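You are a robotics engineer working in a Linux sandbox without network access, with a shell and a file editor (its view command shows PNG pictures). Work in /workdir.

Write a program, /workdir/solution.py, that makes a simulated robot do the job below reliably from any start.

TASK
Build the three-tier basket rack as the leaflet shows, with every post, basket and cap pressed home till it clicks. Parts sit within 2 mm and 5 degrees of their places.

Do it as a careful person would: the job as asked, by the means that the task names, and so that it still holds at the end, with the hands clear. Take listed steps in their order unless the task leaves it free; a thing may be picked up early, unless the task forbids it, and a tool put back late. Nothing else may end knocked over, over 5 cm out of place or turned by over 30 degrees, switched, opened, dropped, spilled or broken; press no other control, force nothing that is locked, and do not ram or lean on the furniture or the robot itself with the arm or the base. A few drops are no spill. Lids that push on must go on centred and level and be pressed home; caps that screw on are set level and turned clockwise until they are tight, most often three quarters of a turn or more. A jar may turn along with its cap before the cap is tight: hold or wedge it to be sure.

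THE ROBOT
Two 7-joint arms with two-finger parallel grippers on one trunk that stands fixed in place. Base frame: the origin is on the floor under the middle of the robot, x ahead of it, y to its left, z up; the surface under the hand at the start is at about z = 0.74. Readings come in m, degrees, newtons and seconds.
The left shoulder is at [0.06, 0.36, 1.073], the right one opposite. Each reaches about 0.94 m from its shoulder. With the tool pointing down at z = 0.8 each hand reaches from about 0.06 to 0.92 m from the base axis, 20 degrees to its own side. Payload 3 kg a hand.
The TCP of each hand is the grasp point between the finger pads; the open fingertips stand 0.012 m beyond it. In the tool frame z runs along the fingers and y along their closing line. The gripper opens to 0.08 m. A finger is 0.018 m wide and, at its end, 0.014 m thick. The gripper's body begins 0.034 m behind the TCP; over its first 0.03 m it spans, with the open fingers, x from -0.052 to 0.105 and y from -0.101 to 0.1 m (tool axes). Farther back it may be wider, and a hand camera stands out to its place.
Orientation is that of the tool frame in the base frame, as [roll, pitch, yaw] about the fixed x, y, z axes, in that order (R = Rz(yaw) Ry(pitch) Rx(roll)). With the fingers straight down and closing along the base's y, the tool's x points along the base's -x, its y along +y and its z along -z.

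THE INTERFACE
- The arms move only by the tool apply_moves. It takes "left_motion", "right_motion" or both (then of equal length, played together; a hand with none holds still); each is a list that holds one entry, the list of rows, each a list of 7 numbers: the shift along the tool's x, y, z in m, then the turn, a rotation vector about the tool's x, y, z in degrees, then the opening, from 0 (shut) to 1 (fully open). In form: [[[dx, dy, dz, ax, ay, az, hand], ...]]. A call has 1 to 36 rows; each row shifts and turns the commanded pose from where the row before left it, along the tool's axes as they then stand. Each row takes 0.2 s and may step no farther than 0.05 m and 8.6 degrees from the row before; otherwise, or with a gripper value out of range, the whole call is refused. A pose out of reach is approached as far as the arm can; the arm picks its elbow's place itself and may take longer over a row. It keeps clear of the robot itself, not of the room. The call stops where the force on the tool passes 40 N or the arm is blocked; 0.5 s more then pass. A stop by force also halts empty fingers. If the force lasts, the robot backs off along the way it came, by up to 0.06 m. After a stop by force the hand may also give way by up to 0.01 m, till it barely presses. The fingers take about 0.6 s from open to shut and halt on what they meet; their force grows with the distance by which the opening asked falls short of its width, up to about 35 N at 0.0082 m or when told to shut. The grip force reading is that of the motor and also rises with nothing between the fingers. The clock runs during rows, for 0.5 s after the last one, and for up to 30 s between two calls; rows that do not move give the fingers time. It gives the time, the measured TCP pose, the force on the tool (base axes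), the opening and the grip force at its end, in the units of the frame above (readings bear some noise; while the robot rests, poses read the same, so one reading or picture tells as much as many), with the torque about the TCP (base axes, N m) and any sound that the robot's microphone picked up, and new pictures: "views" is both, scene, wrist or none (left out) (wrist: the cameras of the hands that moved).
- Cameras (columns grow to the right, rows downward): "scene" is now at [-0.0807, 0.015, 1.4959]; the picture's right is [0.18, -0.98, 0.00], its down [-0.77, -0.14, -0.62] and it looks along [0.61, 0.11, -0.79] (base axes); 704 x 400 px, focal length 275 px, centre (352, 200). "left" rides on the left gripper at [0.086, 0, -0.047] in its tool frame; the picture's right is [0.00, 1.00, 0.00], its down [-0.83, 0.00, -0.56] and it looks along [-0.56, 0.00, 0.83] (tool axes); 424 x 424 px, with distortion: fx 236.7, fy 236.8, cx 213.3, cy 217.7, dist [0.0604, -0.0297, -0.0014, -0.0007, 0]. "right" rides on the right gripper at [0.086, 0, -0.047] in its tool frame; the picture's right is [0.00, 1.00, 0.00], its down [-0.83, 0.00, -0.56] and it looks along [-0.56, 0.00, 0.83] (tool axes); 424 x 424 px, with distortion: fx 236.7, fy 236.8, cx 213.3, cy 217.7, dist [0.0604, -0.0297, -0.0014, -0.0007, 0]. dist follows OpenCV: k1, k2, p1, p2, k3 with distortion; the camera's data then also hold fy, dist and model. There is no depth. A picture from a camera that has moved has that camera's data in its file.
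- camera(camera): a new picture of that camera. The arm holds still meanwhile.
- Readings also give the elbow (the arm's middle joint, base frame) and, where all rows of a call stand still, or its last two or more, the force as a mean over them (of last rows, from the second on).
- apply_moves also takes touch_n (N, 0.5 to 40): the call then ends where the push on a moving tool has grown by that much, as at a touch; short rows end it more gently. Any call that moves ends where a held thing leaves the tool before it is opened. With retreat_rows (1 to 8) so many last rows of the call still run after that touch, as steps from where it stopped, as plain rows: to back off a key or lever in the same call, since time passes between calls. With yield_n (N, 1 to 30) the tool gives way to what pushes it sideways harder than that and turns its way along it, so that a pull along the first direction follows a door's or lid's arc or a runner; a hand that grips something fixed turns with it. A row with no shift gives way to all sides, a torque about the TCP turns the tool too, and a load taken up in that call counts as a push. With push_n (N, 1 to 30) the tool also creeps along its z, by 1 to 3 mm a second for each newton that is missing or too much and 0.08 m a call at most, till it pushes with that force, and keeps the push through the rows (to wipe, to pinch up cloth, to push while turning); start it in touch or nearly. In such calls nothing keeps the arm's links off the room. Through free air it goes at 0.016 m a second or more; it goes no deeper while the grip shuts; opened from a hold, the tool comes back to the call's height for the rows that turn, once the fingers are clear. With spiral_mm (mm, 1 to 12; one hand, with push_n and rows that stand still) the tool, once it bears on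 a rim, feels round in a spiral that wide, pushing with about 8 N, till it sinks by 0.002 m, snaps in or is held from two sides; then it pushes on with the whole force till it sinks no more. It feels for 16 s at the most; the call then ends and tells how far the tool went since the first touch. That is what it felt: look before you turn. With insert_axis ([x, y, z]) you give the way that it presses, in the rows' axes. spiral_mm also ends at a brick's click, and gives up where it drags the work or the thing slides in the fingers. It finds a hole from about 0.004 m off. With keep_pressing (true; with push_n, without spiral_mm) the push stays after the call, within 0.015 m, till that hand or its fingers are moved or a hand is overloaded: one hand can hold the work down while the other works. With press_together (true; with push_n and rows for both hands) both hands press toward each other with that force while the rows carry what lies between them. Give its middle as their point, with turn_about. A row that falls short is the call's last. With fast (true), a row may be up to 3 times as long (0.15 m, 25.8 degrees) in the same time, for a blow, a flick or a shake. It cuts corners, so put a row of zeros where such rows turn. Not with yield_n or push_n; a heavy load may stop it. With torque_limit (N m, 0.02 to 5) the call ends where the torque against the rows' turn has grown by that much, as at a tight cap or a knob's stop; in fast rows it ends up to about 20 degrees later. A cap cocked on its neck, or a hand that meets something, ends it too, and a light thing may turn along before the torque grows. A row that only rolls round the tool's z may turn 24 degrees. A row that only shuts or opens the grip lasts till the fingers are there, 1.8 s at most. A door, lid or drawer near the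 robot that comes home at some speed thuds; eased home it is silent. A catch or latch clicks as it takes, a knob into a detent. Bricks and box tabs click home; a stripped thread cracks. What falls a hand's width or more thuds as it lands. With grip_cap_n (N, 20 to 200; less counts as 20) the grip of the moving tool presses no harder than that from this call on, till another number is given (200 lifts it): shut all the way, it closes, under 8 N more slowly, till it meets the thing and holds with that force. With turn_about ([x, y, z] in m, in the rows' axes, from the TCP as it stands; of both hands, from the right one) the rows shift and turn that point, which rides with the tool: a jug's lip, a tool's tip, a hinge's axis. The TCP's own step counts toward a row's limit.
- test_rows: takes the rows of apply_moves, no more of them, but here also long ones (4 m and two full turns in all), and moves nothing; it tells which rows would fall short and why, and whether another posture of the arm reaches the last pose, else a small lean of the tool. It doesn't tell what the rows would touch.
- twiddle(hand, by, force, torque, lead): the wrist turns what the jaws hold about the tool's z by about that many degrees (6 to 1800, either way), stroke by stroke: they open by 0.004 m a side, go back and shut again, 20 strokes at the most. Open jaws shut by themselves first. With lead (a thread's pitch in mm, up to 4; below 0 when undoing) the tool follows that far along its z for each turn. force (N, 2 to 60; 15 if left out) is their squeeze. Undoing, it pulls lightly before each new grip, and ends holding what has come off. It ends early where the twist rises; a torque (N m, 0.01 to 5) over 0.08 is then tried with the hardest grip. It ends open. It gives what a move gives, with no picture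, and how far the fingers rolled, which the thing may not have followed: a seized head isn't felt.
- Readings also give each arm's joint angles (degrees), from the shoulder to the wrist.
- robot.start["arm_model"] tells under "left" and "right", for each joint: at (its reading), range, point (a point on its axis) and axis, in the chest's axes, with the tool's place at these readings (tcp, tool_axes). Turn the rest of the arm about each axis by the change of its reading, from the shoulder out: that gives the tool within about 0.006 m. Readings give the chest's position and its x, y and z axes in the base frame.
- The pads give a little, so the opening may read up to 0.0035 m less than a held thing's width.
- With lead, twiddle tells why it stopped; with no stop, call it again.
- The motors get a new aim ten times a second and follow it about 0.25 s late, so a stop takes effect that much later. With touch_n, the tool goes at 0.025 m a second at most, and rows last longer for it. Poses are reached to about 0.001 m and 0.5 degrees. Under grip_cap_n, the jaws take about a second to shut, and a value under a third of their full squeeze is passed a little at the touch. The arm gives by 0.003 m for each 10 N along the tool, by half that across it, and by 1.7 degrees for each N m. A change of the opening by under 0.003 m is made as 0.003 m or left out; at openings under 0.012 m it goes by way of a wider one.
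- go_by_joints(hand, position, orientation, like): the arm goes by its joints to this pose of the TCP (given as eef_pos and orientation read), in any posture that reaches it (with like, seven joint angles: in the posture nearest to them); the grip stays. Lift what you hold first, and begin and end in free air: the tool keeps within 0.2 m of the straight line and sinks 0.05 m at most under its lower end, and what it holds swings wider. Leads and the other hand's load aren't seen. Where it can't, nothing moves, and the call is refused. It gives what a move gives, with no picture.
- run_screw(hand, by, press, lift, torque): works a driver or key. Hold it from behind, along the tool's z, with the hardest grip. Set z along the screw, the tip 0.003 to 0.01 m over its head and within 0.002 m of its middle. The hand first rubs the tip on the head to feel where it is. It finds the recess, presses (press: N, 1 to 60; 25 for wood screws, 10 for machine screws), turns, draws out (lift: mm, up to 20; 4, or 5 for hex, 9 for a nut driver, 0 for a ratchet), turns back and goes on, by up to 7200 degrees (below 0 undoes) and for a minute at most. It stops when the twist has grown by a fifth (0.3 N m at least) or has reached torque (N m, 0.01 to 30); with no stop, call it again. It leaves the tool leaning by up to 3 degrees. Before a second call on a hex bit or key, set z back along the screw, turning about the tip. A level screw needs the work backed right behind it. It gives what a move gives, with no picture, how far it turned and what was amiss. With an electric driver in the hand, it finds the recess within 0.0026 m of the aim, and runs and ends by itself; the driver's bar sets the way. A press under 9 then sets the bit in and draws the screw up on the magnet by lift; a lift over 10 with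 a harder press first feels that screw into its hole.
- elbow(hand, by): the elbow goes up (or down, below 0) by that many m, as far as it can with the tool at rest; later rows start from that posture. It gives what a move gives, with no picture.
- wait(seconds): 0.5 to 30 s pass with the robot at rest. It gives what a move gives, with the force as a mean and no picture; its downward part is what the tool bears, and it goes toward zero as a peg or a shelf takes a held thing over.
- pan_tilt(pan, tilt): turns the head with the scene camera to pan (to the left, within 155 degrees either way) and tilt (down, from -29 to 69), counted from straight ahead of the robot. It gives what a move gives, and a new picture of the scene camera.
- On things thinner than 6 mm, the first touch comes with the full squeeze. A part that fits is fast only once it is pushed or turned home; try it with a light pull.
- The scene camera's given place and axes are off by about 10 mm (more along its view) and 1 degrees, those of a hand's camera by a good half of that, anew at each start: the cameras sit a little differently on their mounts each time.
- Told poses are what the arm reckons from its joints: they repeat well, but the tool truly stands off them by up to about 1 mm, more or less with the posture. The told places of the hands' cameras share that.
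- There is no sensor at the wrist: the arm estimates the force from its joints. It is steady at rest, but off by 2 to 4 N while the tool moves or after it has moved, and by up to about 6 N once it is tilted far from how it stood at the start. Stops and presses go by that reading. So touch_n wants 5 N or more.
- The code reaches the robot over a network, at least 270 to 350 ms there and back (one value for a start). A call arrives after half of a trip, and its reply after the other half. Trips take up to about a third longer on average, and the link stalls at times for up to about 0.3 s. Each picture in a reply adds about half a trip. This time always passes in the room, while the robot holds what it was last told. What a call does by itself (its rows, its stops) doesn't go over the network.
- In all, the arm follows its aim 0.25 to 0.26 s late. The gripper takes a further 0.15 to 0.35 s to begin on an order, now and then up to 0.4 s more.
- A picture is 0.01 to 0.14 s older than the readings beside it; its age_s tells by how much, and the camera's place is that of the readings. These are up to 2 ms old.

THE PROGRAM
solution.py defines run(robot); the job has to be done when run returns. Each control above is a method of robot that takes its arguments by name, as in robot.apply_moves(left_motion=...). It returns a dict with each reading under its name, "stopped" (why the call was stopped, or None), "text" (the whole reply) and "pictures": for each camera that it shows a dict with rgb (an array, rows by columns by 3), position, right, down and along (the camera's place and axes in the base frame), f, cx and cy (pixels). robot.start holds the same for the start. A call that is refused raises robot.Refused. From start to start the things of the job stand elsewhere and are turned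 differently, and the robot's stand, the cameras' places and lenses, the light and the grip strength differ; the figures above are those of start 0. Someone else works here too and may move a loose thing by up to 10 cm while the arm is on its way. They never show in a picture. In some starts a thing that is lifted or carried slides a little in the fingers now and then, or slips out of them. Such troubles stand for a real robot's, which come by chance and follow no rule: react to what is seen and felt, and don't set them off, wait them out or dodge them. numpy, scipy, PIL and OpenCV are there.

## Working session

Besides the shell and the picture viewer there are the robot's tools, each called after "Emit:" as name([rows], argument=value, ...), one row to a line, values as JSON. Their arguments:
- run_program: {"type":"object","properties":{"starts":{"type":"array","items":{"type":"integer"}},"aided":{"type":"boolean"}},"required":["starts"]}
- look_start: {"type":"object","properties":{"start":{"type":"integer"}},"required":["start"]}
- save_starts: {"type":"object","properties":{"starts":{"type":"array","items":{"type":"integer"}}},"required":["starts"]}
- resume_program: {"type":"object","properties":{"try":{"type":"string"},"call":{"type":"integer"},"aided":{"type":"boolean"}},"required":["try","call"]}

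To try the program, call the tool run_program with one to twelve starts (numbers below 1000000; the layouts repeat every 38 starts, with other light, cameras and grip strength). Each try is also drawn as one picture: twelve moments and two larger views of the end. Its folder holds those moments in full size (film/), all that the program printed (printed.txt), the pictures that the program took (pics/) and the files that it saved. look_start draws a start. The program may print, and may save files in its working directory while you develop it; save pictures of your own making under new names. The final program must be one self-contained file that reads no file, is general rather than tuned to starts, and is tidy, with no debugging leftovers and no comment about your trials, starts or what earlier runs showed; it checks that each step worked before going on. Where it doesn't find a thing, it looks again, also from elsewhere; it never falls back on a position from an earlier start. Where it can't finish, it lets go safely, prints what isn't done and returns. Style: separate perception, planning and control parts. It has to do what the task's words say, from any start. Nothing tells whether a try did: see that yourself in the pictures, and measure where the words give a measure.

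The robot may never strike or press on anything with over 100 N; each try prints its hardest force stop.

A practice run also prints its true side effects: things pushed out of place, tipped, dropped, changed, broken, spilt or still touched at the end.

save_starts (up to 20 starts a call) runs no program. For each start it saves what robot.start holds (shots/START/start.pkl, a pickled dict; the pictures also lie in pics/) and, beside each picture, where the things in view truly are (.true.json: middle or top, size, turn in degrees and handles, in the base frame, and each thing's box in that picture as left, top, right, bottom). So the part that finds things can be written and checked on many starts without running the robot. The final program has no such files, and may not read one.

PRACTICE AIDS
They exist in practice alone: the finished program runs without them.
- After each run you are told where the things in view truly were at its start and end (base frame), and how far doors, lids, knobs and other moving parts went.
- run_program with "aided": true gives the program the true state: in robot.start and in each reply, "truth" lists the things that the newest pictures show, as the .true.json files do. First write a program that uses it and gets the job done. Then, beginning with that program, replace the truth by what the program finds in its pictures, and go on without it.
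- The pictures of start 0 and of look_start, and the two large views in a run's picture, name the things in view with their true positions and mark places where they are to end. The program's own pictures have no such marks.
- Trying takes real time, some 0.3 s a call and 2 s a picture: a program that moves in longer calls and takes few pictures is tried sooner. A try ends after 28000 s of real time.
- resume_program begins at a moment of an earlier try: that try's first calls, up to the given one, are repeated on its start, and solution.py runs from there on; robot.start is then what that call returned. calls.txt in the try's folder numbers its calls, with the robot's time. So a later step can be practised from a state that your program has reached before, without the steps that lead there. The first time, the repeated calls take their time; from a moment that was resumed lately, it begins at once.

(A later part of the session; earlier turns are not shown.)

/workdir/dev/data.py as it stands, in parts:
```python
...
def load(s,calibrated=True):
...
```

```bash
cd /workdir/dev; cat src/12_parts.py | head -c 20000
```

```text
# ======================================================================================
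# Perception: posts, caps and dividers from close by
# ======================================================================================

def outline(view, kind, pose, lowest=-1.0):
    """Visible points of a part's silhouette in its own frame, and their normals in the picture.

    Points below the height `lowest` on the part are left out, as a holder may hide them.
    """
    hulls = []
    for body in BODIES[kind]:
        pixels = view.project(transform(pose, body))
        order = cv2.convexHull(pixels.astype(np.float32), returnPoints=False).ravel()
        sides = np.roll(pixels[order], -1, 0) - pixels[order]
        hulls.append((body[order], pixels[order], sides, unit(sides[:, ::-1] * [1, -1] + 1e-9)))
    anchors, normals = [], []
    for number, (corners, pixels, sides, outward) in enumerate(hulls):
        along = np.r_[0, np.cumsum(np.linalg.norm(sides, axis=1))]
        places = np.interp(np.linspace(0, along[-1], int(np.clip(along[-1] / 2, 8, 150)), endpoint=False),
                           along, np.arange(len(along)))
        side, part = places.astype(int), (places % 1)[:, None]
        points = corners[side] * (1 - part) + np.roll(corners, -1, 0)[side] * part
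        beside = view.project(transform(pose, points)) + 1.5 * outward[side]
        _, others, _, walls = hulls[1 - number]
        free = ((beside[:, None] - others) * walls).sum(2).max(1) > 0
        free &= (points[:, 2] >= lowest) & (sample_pixels(view.clear, beside) > 0.99)
        anchors.append(points[free])
        normals.append(outward[side][free])
    return np.vstack(anchors), np.vstack(normals)


def contrast(views, kind, pose, shifts=((0, 0, 0),), lowest=-1.0, depths=None):
    """How much greyer the silhouette is inside than outside, for each shift of the part."""
    scores, depths = [], depths or ((0.8, 1.6) if kind == 'divider' else (1.5, 3.0))
    for view in views:
        anchors, normals = outline(view, kind, pose, lowest)
        if len(anchors) > 10:
            pixels = view.project(transform(pose, anchors) + np.asarray(shifts)[:, None])
            scores.append(np.mean([sample_pixels(view.grey, pixels - depth * normals)
                                   - sample_pixels(view.grey, pixels + (depth + 0.5) * normals)
                                   for depth in depths], axis=(0, 2)))
    return np.mean(scores, 0) if scores else np.zeros(len(shifts))


def best_shift(views, kind, pose, reach, step, lowest=-1.0):
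    """The level shift of the pose that suits the pictures best, as (contrast, pose)."""
    shifts = plane_grid((-reach, -reach), (reach, reach), step).reshape(-1, 3)
    scores = contrast(views, kind, pose, shifts, lowest)
    return scores.max(), shifted(pose, shifts[scores.argmax()])


def change_across(view, pixels, step):
    """How much the colour differs between a step before and a step beyond each pixel."""
    return np.linalg.norm(sample_pixels(view.colour, pixels + step) - sample_pixels(view.colour, pixels - step), axis=-1)


def end_of_grey(view, pixels, normals):
    """How surely grey ends at these pixels: the sign of a part that rests on wood."""
    return np.maximum(sample_pixels(view.grey, pixels - 2 * normals) - sample_pixels(view.grey, pixels + 2 * normals), 0)


def end_of_smooth(view, pixels, normals):
    """How surely a smooth area ends at these pixels: the sign of a part against any background."""
    inside = change_across(view, pixels - 3.2 * normals, 0.7 * normals)
    return ramp(change_across(view, pixels, normals) - 1.5 * inside, 0, 0.12)


def nearest_edges(view, pixels, normals, reach, sign):
    """Along each normal, the pixel of the sharpest edge that shows the sign, and how sure it is."""
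    steps = np.arange(-reach, reach + 0.1, 0.5)
    lines = pixels[:, None] + steps[:, None] * normals[:, None]
    shown = sign(view, lines, normals[:, None])
    strength = (change_across(view, lines, 0.5 * normals[:, None]) * shown).astype(float) ** 4 + 1e-20
    peak = strength.argmax(1)
    strength *= np.abs(np.arange(len(steps)) - peak[:, None]) <= 3
    offsets = strength @ steps / strength.sum(1)
    return pixels + offsets[:, None] * normals, ramp(shown[np.arange(len(peak)), peak], 0.1, 0.5)


def fit_outline(views, kind, prior, doubts, start=None, hinge=None, lowest=-1.0, reaches=(4, 3, 2),
                sign=end_of_grey):
    """Draws a part's silhouette onto the edges in the pictures.

    `doubts` are the prior's standard deviations: three shifts, and three turns in degrees, in the
    frame `hinge` (the part's middle if left out). Returns the pose and the share of it that fits.
    """
    hinge = prior @ frame(MIDDLES[kind]) if hinge is None else hinge
    scale = np.r_[doubts[:3], np.radians(doubts[3:])]

    def place(values):
        return hinge @ frame(*np.split(values[:6] * scale, 2)) @ inverse(hinge) @ prior

    offset = inverse(hinge) @ (prior if start is None else start) @ inverse(prior) @ hinge
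    values = np.r_[np.r_[offset[:3, 3], Rotation.from_matrix(offset[:3, :3]).as_rotvec()] / scale, 0]
    for reach in reaches:
        pose, matches = place(values), []
        for view in views:
            anchors, normals = outline(view, kind, pose, lowest)
            if len(anchors) > 10:
                edges, sure = nearest_edges(view, view.project(transform(pose, anchors)), normals, reach, sign)
                matches.append((view, anchors, normals, edges, sure))
        if not matches:
            return pose, 0.0

        def misses(values):
            return np.concatenate([((view.project(transform(place(values), anchors)) - edges)
                                    * normals).sum(1) + 0.5 * values[6]
                                   for view, anchors, normals, edges, _ in matches])

        sure = np.concatenate([match[4] for match in matches])
        miss = misses(values)
        slopes = np.column_stack([misses(values + 0.01 * step) - miss for step in np.eye(7)]) / 0.01
        change = np.zeros(7)
        for _ in range(6):
            weighted = slopes.T * (0.7 * sure / (1 + ((miss + slopes @ change) / (0.25 * reach)) ** 2))
            change = -np.linalg.solve(weighted @ slopes + np.eye(7), weighted @ miss + values)
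        values = values + change
    return place(values), float(np.mean((np.abs(misses(values)) < 1.0) * (sure > 0.3)))


def sight_post(views, guess):
    """The exact pose of a post that stands near the guess, or None."""
    score, pose = best_shift(views, 'post', guess, 0.016, 0.001, lowest=0.025)
    pose, share = fit_outline(views, 'post', pose, (0.003, 0.003, 0.0003, 0.7, 0.7, 0.01), lowest=0.025)
    return pose if score > 0.25 and share > 0.55 else None


def sight_divider(views, guess):
    """The exact pose of a divider that stands near the guess, or None."""
    _, pose = max((best_shift(views, 'divider', guess @ frame(rotvec=np.radians(turn) * UP),
                              0.012, 0.0015, lowest=0.018) for turn in range(-6, 7, 3)),
                  key=lambda item: item[0])
    pose, share = fit_outline(views, 'divider', pose, (0.003, 0.003, 0.0005, 2, 0.5, 3), lowest=0.018)
    return pose if share > 0.45 else None


def resting_axes():
    """The directions that the axis of a cap at rest can have."""
    tilts, turns = np.radians([69, 90, 134]), np.radians(np.arange(0, 360, 20))
    return [UP, -UP] + [np.array([np.sin(t) * np.cos(a), np.sin(t) * np.sin(a), np.cos(t)])
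                        for t in tilts for a in turns]


def centred(kind, middle, axis):
    return axis_frame(middle, axis) @ frame(-MIDDLES[kind])


def end_for_end(post):
    return post @ frame(POST_LENGTH * UP, (np.pi, 0, 0))


def fit_cap(views, spot, surfaces):
    """The best fit of a cap that rests on one of the surfaces near the spot: (quality, pose)."""
    level, tilted = [], []
    for surface in surfaces:
        upright = frame(np.r_[spot[:2], surface])
        middle = transform(best_shift(views, 'cap', upright, 0.018, 0.0015)[1], MIDDLES['cap'])
        for kind, axis in [('cap in ring', UP)] + [('cap', axis) for axis in resting_axes()]:
            choice = (*best_shift(views, kind, centred(kind, middle, axis), 0.004, 0.001), kind)
            (level if abs(axis[2]) > 0.99 else tilted).append(choice)
    fits = []
    for _, pose, kind in level + sorted(tilted, key=lambda choice: -choice[0])[:5]:
        turn = 1.5 if abs(pose[2, 2]) > 0.99 else 5
        pose, share = fit_outline(views, kind, pose, (0.001, 0.001, 0.001, turn, turn, 0.01), reaches=(3, 2))
        fits.append((share + contrast(views, kind, pose)[0] + 0.13 * (tilt_of(pose) < 15), pose))
    log('   cap fits', [(round(float(q), 2), round(tilt_of(p)), round(float(p[2, 3]), 4)) for q, p in fits])  #DBG
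    return max(fits, key=lambda fit: fit[0])


def fallen_poses(kind, spot):
    """The ways in which a dropped post or divider can come to rest with its middle over a spot."""
    if kind == 'post':
        tilts, turns, half_thickness = (90, 78, 102, 65, 115), range(0, 180, 6), POST_RADIUS
    else:
        tilts, turns, half_thickness = (90,), range(0, 360, 6), 0.001
    lying = [level_frame(spot + half_thickness * UP, turn) @ frame(rotvec=(np.radians(tilt), 0, 0))
             for tilt in tilts for turn in turns]
    return [shifted(pose @ frame(-MIDDLES[kind]), abs(pose[2, 2]) * MIDDLES[kind]) for pose in lying] + \
        [frame(spot)] * (kind == 'post')


def fit_fallen(views, kind, spot, surfaces):
    """The best fit of a dropped post or divider that covers the spot: (quality, pose)."""
    choices = []
    for surface in surfaces:
        for pose in fallen_poses(kind, np.r_[spot[:2], surface]):
            shifts = (spot - transform(pose, POINTS[kind])) * [1, 1, 0]
            scores = contrast(views, kind, pose, shifts, depths=(6,))
            choices.append((scores.max(), shifted(pose, shifts[scores.argmax()])))
    starts = [pose for _, pose in sorted(choices, key=lambda choice: -choice[0])[:4]]
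    if kind == 'post':
        starts += [end_for_end(pose) for pose in starts if tilt_of(pose) > 45]
    doubts = (0.004, 0.004, 0.004, 5, 5, 0.01 if kind == 'post' else 5)
    fits = [fit_outline(views, kind, pose, doubts, reaches=(8, 5, 3, 2, 2)) for pose in starts]
    fits = [(share + contrast(views, kind, pose)[0], pose) for pose, share in fits]
    log('   fallen fits', kind, [(round(float(q), 2), round(tilt_of(p)), round(np.degrees(np.arctan2(p[1, 2], p[0, 2])))) for q, p in fits])  #DBG
    return max(fits, key=lambda fit: fit[0])


def follow(view, kind, pose):
    """The pose of a resting part after a small shift, or None if it is no longer there."""
    _, start = best_shift([view], kind, pose, 0.006, 0.001)
    pose, share = fit_outline([view], kind, start, (0.001, 0.001, 0.0004, 1, 1, 0.01), reaches=(3, 2))
    log('   follow', round(share, 2), fmt(pose))  #DBG
    return pose if share > 0.4 else None


def move_grid(**reaches):
    """All moves (three shifts, three turns in degrees) within (reach, step) on the named axes."""
    ranges = [reaches.get(axis, (0, 1)) for axis in ('x', 'y', 'z', 'roll', 'pitch', 'yaw')]
    return np.array(list(itertools.product(*(np.arange(-reach, reach + step / 2, step) for reach, step in ranges))))


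def best_move(view, kind, pose, hinge, moves, doubts):
    """Of small moves in the frame `hinge`, the pose with the clearest outline."""
    anchors, normals = outline(view, kind, pose)
    if len(anchors) < 10:
        return pose
    turns = Rotation.from_rotvec(moves[:, 3:], degrees=True).as_matrix()
    points = transform(inverse(hinge) @ pose, anchors) @ turns.transpose(0, 2, 1) + moves[:, None, :3]
    pixels = view.project(transform(hinge, points))
    telling = (pixels * normals).sum(2).std(0) + 1e-6
    clearness = end_of_smooth(view, pixels, normals) @ telling / telling.sum()
    best = moves[np.argmax(clearness - 0.015 * np.log1p(((moves / doubts) ** 2).sum(1)))]
    return hinge @ frame(best[:3], np.radians(best[3:])) @ inverse(hinge) @ pose


def follow_divider(view, pose):
    """The pose of a divider that is seen edge on, after a small shift across it, or None."""
    doubts = np.array([0.0001, 0.001, 0.0001, 0.3, 0.05, 1])
    start = best_move(view, 'divider', pose, pose @ frame(MIDDLES['divider']),
                      move_grid(y=(0.006, 0.0005), yaw=(3, 0.5)), doubts)
    pose, share = fit_outline([view], 'divider', start, doubts, lowest=0.018, reaches=(2, 2), sign=end_of_smooth)
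    log('   follow', round(share, 2), fmt(pose))  #DBG
    return pose if share > 0.5 else None


def post_slide(view, held):
    """How far a post that hangs in the fingers has slid down, by the dark bore in its top."""
    shifts = move_grid(y=(0.004, 0.0005), z=(0.013, 0.0005))[:, :3] + 0.007 * UP
    bore = transform(held, rings([(0.0072, POST_LENGTH + 0.0007)], 32))
    pixels = view.project(transform(view.tool, bore + shifts[:, None]))
    outward = unit(pixels - pixels.mean(1, keepdims=True))
    light = np.log(view.light + 10)
    edge = sample_pixels(light, pixels + 1.2 * outward) - sample_pixels(light, pixels - 2 * outward)
    scores = np.clip(edge, -0.3, 0.3).mean(1)
    return shifts[scores.argmax(), 2] if scores.max() > 0.17 else 0.0


def cap_slide(view, held, hinge):
    """How far a cap has slid toward the fingertips, by its outline."""
    moves = move_grid(x=(0.003, 0.001), y=(0.004, 0.0005), z=(0.006, 0.001)) + [0, 0, 0.004, 0, 0, 0]
    pose = best_move(view, 'cap', view.tool @ held, hinge, moves, np.array([0.0005, 0.002, 0.002, 1, 1, 1]))
    return (inverse(view.tool) @ pose - held)[2, 3]


def sight_held(view, kind, held):
    """A post's, cap's or divider's pose in the tool frame, starting from the expected one, or None.

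    One picture hardly shows how deep the part hangs, so that is kept unless it has clearly slid.
    """
    hinge = view.tool @ frame((0, 0, 0.003))
    if kind == 'divider':
        doubts = np.array([0.0001, 0.0012, 0.0001, 0.5, 0.05, 0.4])
        searches = [move_grid(y=(0.003, 0.0004), roll=(1.5, 0.3)), move_grid(y=(0.001, 0.00025), yaw=(1.5, 0.3))]
    else:
        slide = cap_slide(view, held, hinge) if kind == 'cap' else post_slide(view, held) * (held[2, 2] < -0.9)
        log('   slide', round(slide * 1e3, 1))  #DBG
        held = shifted(held, slide * UP) if slide > 0.0027 else held
        doubts = np.array([0.001, 0.0012, 0.0001, 0.5, 0.8, 0.01])
        across = move_grid(y=(0.0048, 0.0004), roll=(1.5, 0.3))
        searches = [across, move_grid(x=(0.005, 0.0005), pitch=(10, 0.5)), across]
    expected = pose = view.tool @ held
    for moves in searches:
        pose = best_move(view, kind, pose, hinge, moves, doubts)
    prior = pose if difference(expected, pose)[0] > 0.004 else expected
    pose, share = fit_outline([view], kind, prior, doubts, pose, hinge, reaches=(2, 2, 1.5), sign=end_of_smooth)
    log('   held', round(share, 2), fmt(held), '->', fmt(inverse(view.tool) @ pose))  #DBG
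    return inverse(view.tool) @ pose if share > 0.4 else None
```

```bash
cd /workdir/dev; cat src/13_survey.py; cat inject.py; cat pe py | head -50
```

```text
# ======================================================================================
# Perception: the whole table
# ======================================================================================

MAP_LOW, MAP_HIGH, MAP_STEP = np.array([0.15, -0.78]), np.array([1.11, 0.84]), 0.003


def agreement(views, images, z, masks=None):
    """A map, at height z, of what the views' images agree on, and of how well it is seen."""
    grid = plane_grid(MAP_LOW, MAP_HIGH, MAP_STEP, z)
    values, weights = [], []
    for view, image, mask in zip(views, images, masks or [view.clear for view in views]):
        pixels = view.project(grid)
        steepness = unit(view.position - grid)[..., 2]
        weights.append((sample_pixels(mask, pixels) > 0.99) * ramp(steepness, 0.45, 0.85))
        values.append(sample_pixels(image, pixels))
    values, weights = np.array(values), np.array(weights)
    total = weights.sum(0) + 1e-6
    mean = (values * weights).sum(0) / total
    spread = np.sqrt(((values - mean) ** 2 * weights).sum(0) / total)
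    return (mean - 0.5 * spread).astype(np.float32), total.astype(np.float32)


def map_point(cell, z):
    return np.r_[MAP_LOW + np.asarray(cell) * MAP_STEP, z]


def map_values(image, points):
    cells = (np.asarray(points)[..., :2] - MAP_LOW) / MAP_STEP
    return sample_pixels(image.astype(np.float32), cells[..., ::-1])


def moved(image, shift):
    """A map moved by a shift in metres."""
    matrix = np.array([[1, 0, shift[1] / MAP_STEP], [0, 1, shift[0] / MAP_STEP]])
    return cv2.warpAffine(image.astype(np.float32), matrix, image.shape[::-1])


def narrow_features(view, image):
    """What is left of a grey mask without broad areas and without the fringe of blue things."""
    cold = cv2.dilate((blur(view.warmth, 0.8) < -0.11).astype(np.uint8), np.ones((5, 5)))
    broad = cv2.morphologyEx(np.maximum(blur(view.grey, 1.0), cold), cv2.MORPH_OPEN,
                             cv2.getStructuringElement(cv2.MORPH_ELLIPSE, (27, 27)))
    return blur(np.maximum(image - cv2.dilate(broad, np.ones((3, 3))), 0) * (1 - cold), 1.2)


def find_lines(score, length, threshold):
    """Straight bars of a map that stand out from what is beside them: (score, cell, yaw)."""
    yaws, responses = np.arange(0, 180, 4), []
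    ridge = blur(score, 0.7) - blur(score, 6)
    for yaw in np.radians(yaws):
        along = np.array([moved(ridge, (step * np.cos(yaw), step * np.sin(yaw)))
                          for step in np.linspace(-length / 2, length / 2, 9)])
        responses.append(along.mean(0) - 0.5 * along.std(0))
    best, turn = np.max(responses, 0), np.argmax(responses, 0)
    return [(best[tuple(cell)], cell, yaws[turn[tuple(cell)]])
            for cell in peaks(best, int(length / MAP_STEP), threshold)]


def pale_patches(view, z):
    """A mask of what is pale and about as broad as a small part, if it lies at the height z."""
    def opened(image, width):
        radius = int(np.clip(0.42 * width * view.focal[0] / (view.position[2] - z), 1, 50))
        return cv2.morphologyEx(image, cv2.MORPH_OPEN, cv2.getStructuringElement(cv2.MORPH_ELLIPSE, (2 * radius + 1,) * 2))

    pale = opened(blur(view.pale, 0.6), 0.009)
    return pale - opened(pale, 0.075)


def masks_without(views, parts):
    bodies = [body for part in parts for body in part.bodies()]
    return [view.clear * (1 - cv2.dilate(view.silhouette(*bodies), np.ones((5, 5)))) for view in views]


def find_spots(views, world):
    """Where pale things lie that are not known parts, the surest first."""
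    grid = plane_grid(MAP_LOW, MAP_HIGH, MAP_STEP, world.table)
    grid[..., 2] = world.ground(grid)
    middles = grid + 0.012 * UP
    known = [part for part in world.loose + world.rack_parts() if part.kind not in COLOURS]
    seen = np.array([(view.sample(mask, middles) > 0.99) & (unit(view.position - middles)[..., 2] > 0.55)
                     for view, mask in zip(views, masks_without(views, known))])
    votes = -np.sort(-(seen * [view.sample(pale_patches(view, world.table), middles) for view in views]), axis=0)
    better_half = np.maximum((seen.sum(0) + 1) // 2, 2)
    score = blur(np.take_along_axis(votes.cumsum(0), better_half[None] - 1, 0)[0] / better_half, 1.0)
    log('   spots', [round(float(score[tuple(c)]), 2) for c in peaks(score, 11, 0.3) if world.within_bounds(grid[tuple(c)])])  #DBG
    return [spot for spot in grid[tuple(peaks(score, 11, 0.42).T)] if world.within_bounds(spot)]


class Survey:
    """What pictures from high above show on the table."""

    def __init__(self, views, table):
        self.views, self.table = views, table
        self.masks = [view.clear for view in views]
        self.wood, _ = agreement(views, [view.wood for view in views], table)
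        self.on_table = blur((self.wood > 0.4).astype(np.float32), 0.015 / MAP_STEP) > 0.3
        self.grey = [narrow_features(view, view.grey) for view in views]
        self.pale = [narrow_features(view, view.pale) for view in views]

    def layer(self, images, z):
        score, seen = agreement(self.views, images, z, self.masks)
        return score * ramp(seen, 0.3, 1.5) * self.on_table

    def set_aside(self, parts):
        """Leaves known parts out of the searches that follow."""
        self.masks = masks_without(self.views, parts)

    def post_map(self):
        base = self.table + BOARD_HEIGHT
        layers = [self.layer(self.grey, base + height) for height in (0.025, 0.045, 0.065, 0.084)]
        above = self.layer(self.grey, base + 0.125)
        return (np.mean(layers, 0) + np.min(layers, 0)) / 2 - 0.5 * np.maximum(above, 0)

    def boards(self):
        """The two boards, each known by its row of posts and the divider in front of it."""
        posts = blur(self.post_map(), 1.0)
        plates = blur(self.layer(self.grey, self.table + BOARD_HEIGHT + 0.03), 1.0)
        marks = [(posts, point) for point in BOARD_POSTS] + \
                [(plates * 0.3, (0, y, 0)) for y in np.linspace(-0.045, 0.045, 5)]
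        yaws = np.arange(-30, 31, 1.5)
        scores = np.array([sum(moved(image, -transform(level_frame((0, 0, 0), yaw), point))
                               for image, point in marks) for yaw in yaws])
        return [level_frame(map_point(cell, self.table + BOARD_HEIGHT), yaws[scores[:, cell[0], cell[1]].argmax()])
                for cell in peaks(scores.max(0), int(0.6 / MAP_STEP), 1.2)[:2]]

    def standing_posts(self):
        score = self.post_map()
        fits = [best_shift(self.views, 'post', frame(map_point(cell, self.table + BOARD_HEIGHT)), 0.004, 0.002, 0.025)
                for cell in peaks(score, 17, 0.25)]
        log('   posts', [round(float(fit[0]), 2) for fit in fits])  #DBG
        return [pose for quality, pose in fits if quality > 0.46]

    def standing_dividers(self):
        score = self.layer(self.pale, self.table + BOARD_HEIGHT + DIVIDER_SHOULDER - 0.005)
        return [level_frame(map_point(cell, self.table), yaw) for _, cell, yaw in find_lines(score, 0.1, 0.1)]

    def front_edge(self, y):
        """The x at which the table begins, around this y."""
        column = int((y - MAP_LOW[1]) / MAP_STEP)
        woody = np.median(self.wood[:, max(column - 50, 0):column + 50], axis=1) > 0.6
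        return MAP_LOW[0] + MAP_STEP * np.argmax(ndimage.binary_opening(woody, np.ones(8)))

    def scenery(self, nearest_x, baskets):
        """Points that fill the broad white and blue things at the back: the leaflet and the like."""
        points = [np.zeros((0, 3))]
        for images, height in (([view.pale for view in self.views], 0.3),
                               ([view.coloured('blue').astype(np.float32) for view in self.views], 0.11)):
            score, _ = agreement(self.views, images, self.table, masks_without(self.views, baskets))
            solid = ndimage.binary_opening(blur(score, 2) > 0.5, np.ones((9, 9)))
            border = np.argwhere(solid & ~ndimage.binary_erosion(solid))[::4] * MAP_STEP + MAP_LOW
            points += [np.column_stack([border, np.full(len(border), z)])[border[:, 0] > nearest_x]
                       for z in self.table + np.arange(height, 0, -0.025)]
        return np.vstack(points)


def rough_basket(views, colour, table):
    found = [item for view in views for item in basket_outlines(view, colour, table + FOOT_HEIGHT)]
    return max(found, key=lambda item: item[0])[1] if found else None


def read_table(views, world):
    """Renews all that the world knows about the things beside the rack."""
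    survey = Survey(views, world.table)
    survey.set_aside(world.rack_parts())
    baskets = [Part(colour, rough_basket(views, colour, world.table)) for colour in COLOURS[world.tiers:]]
    world.loose = [basket for basket in baskets if basket.pose is not None]
    if not world.boards:
        world.boards = survey.boards()
        if len(world.boards) < 2:
            world.boards = []
            return
        world.front_edge = survey.front_edge(world.middle[1])
        world.scenery = survey.scenery(world.middle[0] + 0.25, world.loose)
        grid = plane_grid(MAP_LOW, MAP_HIGH, MAP_STEP, world.table)
        world.bare = np.any([survey.wood > 0.5] + [footprint_distance(basket.pose, grid) < 0.04
                                                   for basket in world.loose], 0)

    def standing(kind, poses):
        parts = [Part(kind, at_height(pose, world.ground(pose[:3, 3]))) for pose in poses]
        doubted = np.array([part.middle for part in world.doubted if part.kind == kind]).reshape(-1, 3)
        return [part for part in parts if world.within_bounds(part.middle)
                and np.linalg.norm(doubted - part.middle, axis=1).min(initial=1.0) > 0.015
                ][:world.left_to_do().count(kind)]

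    world.loose += standing('post', survey.standing_posts()) + standing('divider', survey.standing_dividers())
    world.spots = find_spots(views, world)


def sight_spot(world, views, spot):
    """The part that views from close by show at a spot, or None."""
    surfaces = {round(float(world.ground(spot, margin)), 4) for margin in (0.02, -0.02)}
    fits = [(*(fit_cap(views, spot, surfaces) if kind == 'cap' else fit_fallen(views, kind, spot, surfaces)), kind)
            for kind in world.missing()]
    quality, pose, kind = max(fits, key=lambda fit: fit[0])
    part = Part(kind, pose, inspected=True)
    return part if quality > 0.95 and not world.known_at(part.middle) else None


def sight_loose(part, view):
    """The exact pose of a loose part from a view close to it, or None."""
    if part.kind in COLOURS:
        close = view.tool[2, 3] < part.pose[2, 3] + 0.06
        sighting = search_basket(view, part.kind, part.pose, faith=CLOSE_FAITH * close)
        return sighting and sighting.pose
    if part.kind == 'post' and tilt_of(part.pose) < 2.5:
        return sight_post([view], part.pose)
    if part.kind == 'divider' and tilt_of(part.pose) < 15:
        return follow_divider(view, part.pose) if part.inspected else sight_divider([view], part.pose)
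    return follow(view, part.kind, part.pose)


def sight_rack(world, view, faith=8):
    """The pose of the rack's top basket as the view shows it, or None."""
    guess = at_height(world.rack, world.floor_height())
    sighting = search_basket(view, COLOURS[world.tiers - 1], guess, True, faith)
    return sighting.pose if sighting and abs(sighting.pose[2, 3] - guess[2, 3]) < 0.01 else None


def at_known_height(view, pose, z):
    """A pose that was seen in the view, moved along the view's axis, where it is least sure."""
    along = view.camera[:3, 2]
    return shifted(pose, along * (z - pose[2, 3]) / along[2])


def sight_load(view, load):
    """The pose of a held part in the tool frame, or None."""
    if load.kind in COLOURS:
        sighting = sight_basket(view, load.kind, view.tool @ load.pose, faith=CLOSE_FAITH)
        return sighting and inverse(view.tool) @ sighting.pose
    return sight_held(view, load.kind, load.pose)


DROP_KINDS, DROP_CHANCE, DROP_MOST, STOP_AT = ('post', 'cap'), .4, 5, None
class Dropper:
    """Practice only: lets a carried part go at a random row of its route."""
    def __init__(s, robot): s.robot = robot; s.at = None; s.n = 0; s.rng = np.random.default_rng(int(robot.start['pictures']['left']['rgb'].sum()) % 100000)
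    def __getattr__(s, k): return getattr(s.robot, k)
    def apply_moves(s, **k):
        key = next(x for x in k if x.endswith('_motion')); rows = k[key][0]
        if s.at is None: return s.robot.apply_moves(**k)
        if s.at >= len(rows): s.at -= len(rows); return s.robot.apply_moves(**k)
        at, s.at = s.at, None; rows = rows[:at + 4]
        for r in rows[at:]: r[6] = s.gap / .08 + .1
        s.robot.apply_moves(**{key: [rows]}); r = s.robot.apply_moves(**{key: [[[0] * 7] * 3]})
        log('INJECT', np.round(r[key[:-7] + '_eef_pos'], 3)); r['stopped'] = 'injected drop'; return r
_go, _run, _step = Builder.go, run, Builder.next_step
def go(self, arm, goal, pivot=(0, 0, 0)):
    d = arm.robot
    if arm.load and arm.load.kind in DROP_KINDS and d.n < DROP_MOST and self.fresh and d.rng.random() < DROP_CHANCE:
        W = plan_route(self.world, arm.name, arm.aim, goal, arm.opening, arm.load, pivot)
        d.at = int(d.rng.integers(max(1, sum(len(tool_path(arm.name, a, b)) for a, b in zip([arm.aim, *W], W)) - 1))); d.n += 1; d.gap = arm.held_gap
    if arm.load: self.fresh = False
    try: _go(self, arm, goal, pivot)
    finally: d.at = None
def step(self):
    if STOP_AT and self.world.next_kind() == STOP_AT: raise self.arms['left'].robot.Refused('stop')
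    self.fresh = any(a.load for a in self.arms.values()); _step(self)
Builder.go, Builder.next_step = go, step
def run(robot): _run(Dropper(robot))
#!/bin/bash
# runs an edit script from stdin
cd /workdir/dev; (echo "from ed import *"; cat) > /tmp/_edit.py; PYTHONPATH=$PYTHONPATH:/workdir/dev python3 /tmp/_edit.py
#!/bin/bash
cd /workdir/dev; python3 build.py; PYTHONPATH=$PYTHONPATH:/workdir/dev OMP_NUM_THREADS=1 OPENBLAS_NUM_THREADS=1 python3 "$@"
```

```bash
cd /workdir/runs/034_start76; grep -n "STOP\|untwist\|elbow\|off" log.txt | tail -30; tail -25 log.txt | cut -c1-220; cat /workdir/dev/dry.py | head -60
```

```text
653: 1332    elbow right 0.05 -> 0.03
688: 1375    off 2.8 0.4 (420.0 -355.0 1119.5 | -180.0 0.0 -180.0) [-5.6, -35.1, 5.3, 144.8, 3.5, 70.5, -2.6]
735: 1474    elbow right 0.08 -> 0.07
737: 1475    elbow right 0.07 -> 0.04
743: 1482    off 2.4 0.1 (420.0 -355.0 1119.5 | -180.0 0.0 -180.0) [-6.6, -36.0, 6.4, 145.0, 4.0, 70.8, -2.8]
751: 1498    off 2.8 0.3 (634.6 89.2 873.0 | 180.0 0.0 140.0) [22.0, 47.5, 21.4, 80.3, -19.0, 56.1, 87.8]
754: 1503    elbow right 0.08 -> 0.03
762: 1524    elbow left 0.08 -> 0.06
764: 1525    elbow left 0.06 -> 0.06
765: 1525    off 2.6 0.2 (420.0 565.0 1119.5 | -180.0 0.0 -180.0) [-5.3, -27.7, -21.2, 137.1, -10.5, 69.5, -20.5]
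767: 1529    off 2.8 0.4 (561.2 83.4 861.5 | 180.0 0.0 160.0) [28.1, 36.9, 15.0, 98.8, -13.0, 46.1, 69.5]
770: 1535    elbow right 0.06 -> 0.04
775: 1544    elbow right 0.05 -> 0.02
784: 1566    elbow left 0.14 -> 0.06
786: 1567    elbow left 0.06 -> 0.06
788: 1570    off 2.3 0.4 (655.9 -240.1 873.0 | 180.0 0.0 120.0) [8.2, 25.7, 3.1, 114.5, -2.6, 39.8, 73.1]
806: 1615    off 2.0 0.5 (420.0 -355.0 1119.5 | -180.0 0.0 -180.0) [-8.2, -36.4, 8.0, 145.6, 4.7, 70.5, -3.1]
829: 1667    elbow left 0.1 -> 0.08
831: 1668    elbow left 0.08 -> 0.05
833: 1669    elbow left 0.05 -> 0.05
844: 1685    elbow right 0.08 -> 0.07
846: 1686    elbow right 0.07 -> 0.05
949: 1840    off 3.2 0.1 (420.0 565.0 1119.5 | -180.0 0.0 -180.0) [-26.6, -25.5, -2.8, 137.0, -1.3, 68.3, -28.6]
968: 1867    off 3.6 0.5 (420.0 -355.0 1119.5 | -180.0 0.0 -180.0) [12.2, -36.2, -10.1, 145.7, -5.9, 69.9, 6.1]
1025: 1990    elbow right 0.06 -> 0.05
1038: 2021    elbow left 0.09 -> 0.06
1040: 2023    elbow left 0.06 -> 0.01
1044: 2033    elbow right 0.08 -> 0.01
1058: 2064    elbow left 0.05 -> 0.05
1068: 2087    elbow right 0.07 -> 0.04
 2064    elbow left 0.05 -> 0.05
 2067    TEXT ['hardest press of base, trunk or arm so far: 82 N', 'stops so far: 2']
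 2071    TEXT ['hardest press of base, trunk or arm so far: 82 N', 'stops so far: 2']
 2071    spots []
 2074    TEXT ['hardest press of base, trunk or arm so far: 82 N', 'stops so far: 2']
 2078    TEXT ['hardest press of base, trunk or arm so far: 82 N', 'stops so far: 2']
 2078    spots [0.41]
 2082    TEXT ['hardest press of base, trunk or arm so far: 82 N', 'stops so far: 2']
 2086    TEXT ['hardest press of base, trunk or arm so far: 82 N', 'stops so far: 2']
 2087    TEXT ['hardest press of base, trunk or arm so far: 82 N', 'stops so far: 2']
 2087    elbow right 0.07 -> 0.04
 2087    spots []
 2091    TEXT ['hardest press of base, trunk or arm so far: 82 N', 'stops so far: 2']
 2094    TEXT ['hardest press of base, trunk or arm so far: 82 N', 'stops so far: 2']
 2098    TEXT ['hardest press of base, trunk or arm so far: 82 N', 'stops so far: 2']
 2098    spots []
 2101    TEXT ['hardest press of base, trunk or arm so far: 82 N', 'stops so far: 2']
 2104    TEXT ['hardest press of base, trunk or arm so far: 82 N', 'stops so far: 2']
 2108    TEXT ['hardest press of base, trunk or arm so far: 82 N', 'stops so far: 2']
 2108    spots []
 2108 stock {'post': 2, 'cap': 4, 'divider': 2, 'blue': 0, 'pink': 0, 'yellow': 1}
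 2108 pick post (702.3 51.6 849.3 | -89.4 -0.4 129.9)
 2108 TROUBLE
 2111    TEXT ['hardest press of base, trunk or arm so far: 82 N', 'stops so far: 2']
 2114    TEXT ['hardest press of base, trunk or arm so far: 82 N', 'stops so far: 2']
"""Kinematic dry run of planning + control on the true layouts."""
from data import *
import re, sol, io, contextlib, traceback
from multiprocessing import Pool
class Fake:
    class Refused(Exception): pass
    def __init__(s):
        s.p={'left':tool_pose((.5,.265,1.04)),'right':tool_pose((.61,-.185,1.02))}; s.g={'left':.08,'right':.08}; s.t=0; s.w={'left':0,'right':0}
        s.start=s.rep(); s.hook=None
    def rep(s):
        r={'stopped':None,'clock':s.t,'text':'','pictures':{}}
        for n in s.p:
            r[n+'_eef_pos']=s.p[n][:3,3].copy(); r[n+'_orientation']=Rotation.from_matrix(s.p[n][:3,:3]).as_euler('xyz',degrees=True); r[n+'_finger_gap']=max(s.g[n],s.w[n]); r[n+'_ft_force']=[0,0,0]; r[n+'_joint angles']=[0]*7; r[n+'_elbow']=SHOULDERS[n]+.3*UP
        return r
    def apply_moves(s,left_motion=None,right_motion=None,**k):
        n='left' if left_motion else 'right'; rows=(left_motion or right_motion)[0]; assert 1<=len(rows)<=36
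        for r in rows:
            assert np.linalg.norm(r[:3])<=.05 and np.linalg.norm(r[3:6])<=8.6 and 0<=r[6]<=1,r
            s.p[n]=s.p[n]@frame(r[:3],np.radians(r[3:6])); s.g[n]=r[6]*.08; s.t+=.2; s.hook(n,k)
        s.t+=.9
        return s.rep()
class NoView:
    def past(s,l): return s
def true_world(s,rng):
    w=World(); T=truth(s); divs=[t for t in T if 'divider' in t['name']]
    w.boards=[level_frame((*t['centre'][:2],.749),wrap(t['yaw']+90,180)) for t in divs]
    mid=np.mean([b[:3,3] for b in w.boards],0); w.front_edge=mid[0]-.10
    w.scenery=block((mid[0]+.405,mid[1]-.15,.74),(mid[0]+.43,mid[1]+.2,1.0),.025)
    g=plane_grid(MAP_LOW,MAP_HIGH,MAP_STEP); w.bare=(g[...,0]>w.front_edge)&(g[...,1]<mid[1]+.5)&(g[...,0]<mid[0]+.12)
    for t in T:
        n=t['name']; c=np.array(t['centre'])
        if 'divider' in n: w.loose.append(Part('divider',level_frame((*c[:2],.749),t['yaw'])))
        elif 'basket' in n: k=n.split()[-2]; w.loose.append(Part(k,level_frame((*c[:2],.751),t['yaw'])))
        elif 'post' in n: w.loose.append(Part('post',frame((*c[:2],.749))))
        elif 'cap' in n:
            a=rng.uniform(0,6.28); tl=np.radians(t['tilt']); w.loose.append(Part('cap',centred('cap',c,np.array([np.sin(tl)*np.cos(a),np.sin(tl)*np.sin(a),np.cos(tl)]))))
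    while len(w.parts('cap'))<4:
        p=np.array([mid[0]+rng.uniform(-.08,.05),mid[1]+rng.uniform(-.45,0),0]); p[2]=w.ground(p)
        if np.linalg.norm(w.obstacles()[:,:2]-p[:2],axis=1).min()>.035: w.loose.append(Part('cap',frame(p)))
    return w
RIM=lambda L:sum(abs(float(x))<6 for x in re.findall(r'pick (?:blue|pink|yellow).*\n.*?(-?[0-9]+)\. *\]',L))
def one(s):
    os.makedirs(f'/tmp/dry/{s}',exist_ok=True); os.chdir(f'/tmp/dry/{s}'); open('log.txt','w')
    R=Fake(); B=Builder(R); B.world=true_world(s,np.random.default_rng(s)); B.surveyed=True; worst={'room':(1,''),'reach':(1,''),'arms':(1,'')}; cur=[None]
    def hook(n,k):
        a=B.arms[n]; p=R.p[n]; where=f'{n} t={R.t:.0f} {B.world.next_kind()}'
        worst['reach']=min(worst['reach'],(round(float(reach_margin(n,p)),3),where))
        if p[2,3]<1.08 and 'touch_n' not in k:
            near=[q for q in B.world.loose if np.linalg.norm(q.middle-p[:3,3])<.03 or (q.kind in('post','divider') and np.linalg.norm(q.middle-p[:3,3])<.05) or (q.kind in COLOURS and footprint_distance(q.pose,p[:3,3])<.001)]
            pts=B.world.obstacles(near); worst['room']=min(worst['room'],(round(float(box_distance(hand_boxes(.03)[2:],p,pts)),3),where))
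        o=R.p['left' if n=='right' else 'right']; worst['arms']=min(worst['arms'],(round(box_distance(hand_boxes(.03)[2:],p,transform(o,np.vstack([block(*b,.03) for b in hand_boxes(.03)[2:]]))),3),where))
    R.hook=hook
    for a in B.arms.values():
        a.look=lambda:NoView()
        def pd(depth,force,step=0,a=a):
            if force==TOUCH: a.feel(shifted(a.aim,-.022*UP),6)
            elif force==10: a.feel(shifted(a.aim,-.020*UP),6)
            else: a.clicks+=1
        a.push_down=pd
        def grip(part,width,a=a): R.w[a.name]=width; return Arm.grip(a,part,width)
```

```bash
cd /workdir/runs; cat 03[2-4]*/log.txt | grep "elbow\|untwist" | awk '{$1=""; print}' | cut -c1-100 | sort | uniq -c | sort -rn | head -50; ls /workdir/dev; python3 -c "
import pickle
d=pickle.load(open('/workdir/shots/0/start.pkl','rb'))
import json
print(d['arm_model'])"
```

```text
     39  elbow left 0.05 -> 0.05
     31  elbow right 0.06 -> 0.04
     27  elbow right 0.07 -> 0.04
     26  elbow right 0.06 -> 0.03
     26  elbow right 0.05 -> 0.05
     26  elbow left 0.06 -> 0.06
     25  elbow right 0.07 -> 0.05
     24  elbow left 0.08 -> 0.05
     21  elbow left 0.07 -> 0.03
     17  elbow left 0.07 -> 0.04
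     16  elbow right 0.06 -> 0.06
     16  elbow right 0.06 -> 0.02
     14  elbow right 0.05 -> 0.03
     14  elbow right 0.05 -> 0.02
     13  elbow left 0.06 -> 0.01
     12  elbow right 0.05 -> 0.01
     12  elbow left 0.1 -> 0.08
     12  elbow left 0.06 -> 0.02
     11  elbow right 0.08 -> 0.06
     11  elbow left 0.09 -> 0.07
      9  elbow left 0.09 -> 0.06
      9  elbow left 0.07 -> 0.02
      7  elbow right 0.08 -> 0.05
      6  elbow left 0.13 -> 0.07
      6  elbow left 0.08 -> 0.06
      6  elbow left 0.06 -> 0.03
      5  elbow right 0.08 -> 0.04
      5  elbow right 0.06 -> 0.05
      5  elbow left 0.08 -> 0.04
      4  elbow right 0.12 -> 0.05
      4  elbow right 0.07 -> 0.06
      4  elbow right 0.07 -> 0.03
      4  elbow right 0.06 -> 0.01
      4  elbow left 0.12 -> 0.05
      4  elbow left 0.07 -> 0.05
      4  elbow left 0.06 -> 0.04
      3  elbow right 0.11 -> 0.06
      3  elbow right 0.1 -> 0.05
      3  elbow right 0.09 -> 0.06
      3  elbow right 0.07 -> 0.02
      3  elbow left 0.14 -> 0.05
      3  elbow left 0.11 -> 0.05
      3  elbow left 0.08 -> 0.03
      2  elbow right 0.13 -> 0.07
      2  elbow right 0.09 -> 0.05
      2  elbow right 0.09 -> 0.04
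      2  elbow right 0.09 -> 0.01
      2  elbow right 0.09 -> 0.0
      2  elbow right 0.08 -> 0.07
      2  elbow right 0.08 -> 0.01
base.py
bask.py
bask2.py
build.py
cam.py
capset.py
data.py
digest.py
dry.py
ed.py
exp_head.py
grid.py
inject.py
last.py
lg
lit.py
mont.py
pe
plot.py
pokes.py
py
rep.py
resume.py
sol.py
src
{'left': {'at': [5.62, -14.75, 6.3, 139.42, 1.95, 55.24, 10.63], 'range': [[-164.0, 164.0], [-99.0, 99.0], [-164.0, 164.0], [6.0, 174.0], [-164.0, 164.0], [-33.0, 179.0], [-209.0, 119.0]], 'point': [[0.06, 0.36, 0.0], [0.06, 0.36, 0.0], [-0.0201, 0.3679, 0.3056], [0.058, 0.3511, 0.3265], [0.4138, 0.2816, 0.1754], [0.4138, 0.2816, 0.1754], [0.5003, 0.2654, 0.0684]], 'axis': [[0.0, 0.0, -1.0], [0.0979, 0.9952, 0.0], [0.2534, -0.0249, -0.967], [0.203, 0.9788, 0.028], [-0.8077, 0.1513, 0.5698], [0.1841, 0.9829, 0.0], [-0.0004, 0.0001, 1.0]], 'slides': [False, False, False, False, False, False, False], 'tcp': [0.5004, 0.2654, -0.0316], 'tool_axes': [[-1.0, -0.0004, -0.0004], [-0.0004, 1.0, -0.0001], [0.0004, -0.0001, -1.0]]}, 'right': {'at': [12.0, 7.89, 5.86, 116.37, -0.98, 55.76, 18.38], 'range': [[-164.0, 164.0], [-99.0, 99.0], [-164.0, 164.0], [6.0, 174.0], [-164.0, 164.0], [-33.0, 179.0], [-209.0, 119.0]], 'point': [[0.06, -0.36, 0.0], [0.06, -0.36, 0.0], [0.1024, -0.351, 0.313], [0.1802, -0.3258, 0.3018], [0.526, -0.2125, 0.1541], [0.526, -0.2125, 0.1541], [0.6096, -0.1848, 0.0471]], 'axis': [[0.0, 0.0, 1.0], [-0.208, 0.9781, 0.0], [0.1342, 0.0285, 0.9905], [-0.3059, 0.952, 0.014], [0.7849, 0.2605, -0.5623], [-0.315, 0.9491, -0.0001], [0.0005, 0.0001, -1.0]], 'slides': [False, False, False, False, False, False, False], 'tcp': [0.6096, -0.1848, -0.0529], 'tool_axes': [[-1.0, 0.0002, -0.0005], [0.0002, 1.0, 0.0001], [0.0005, 0.0001, -1.0]]}}
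```

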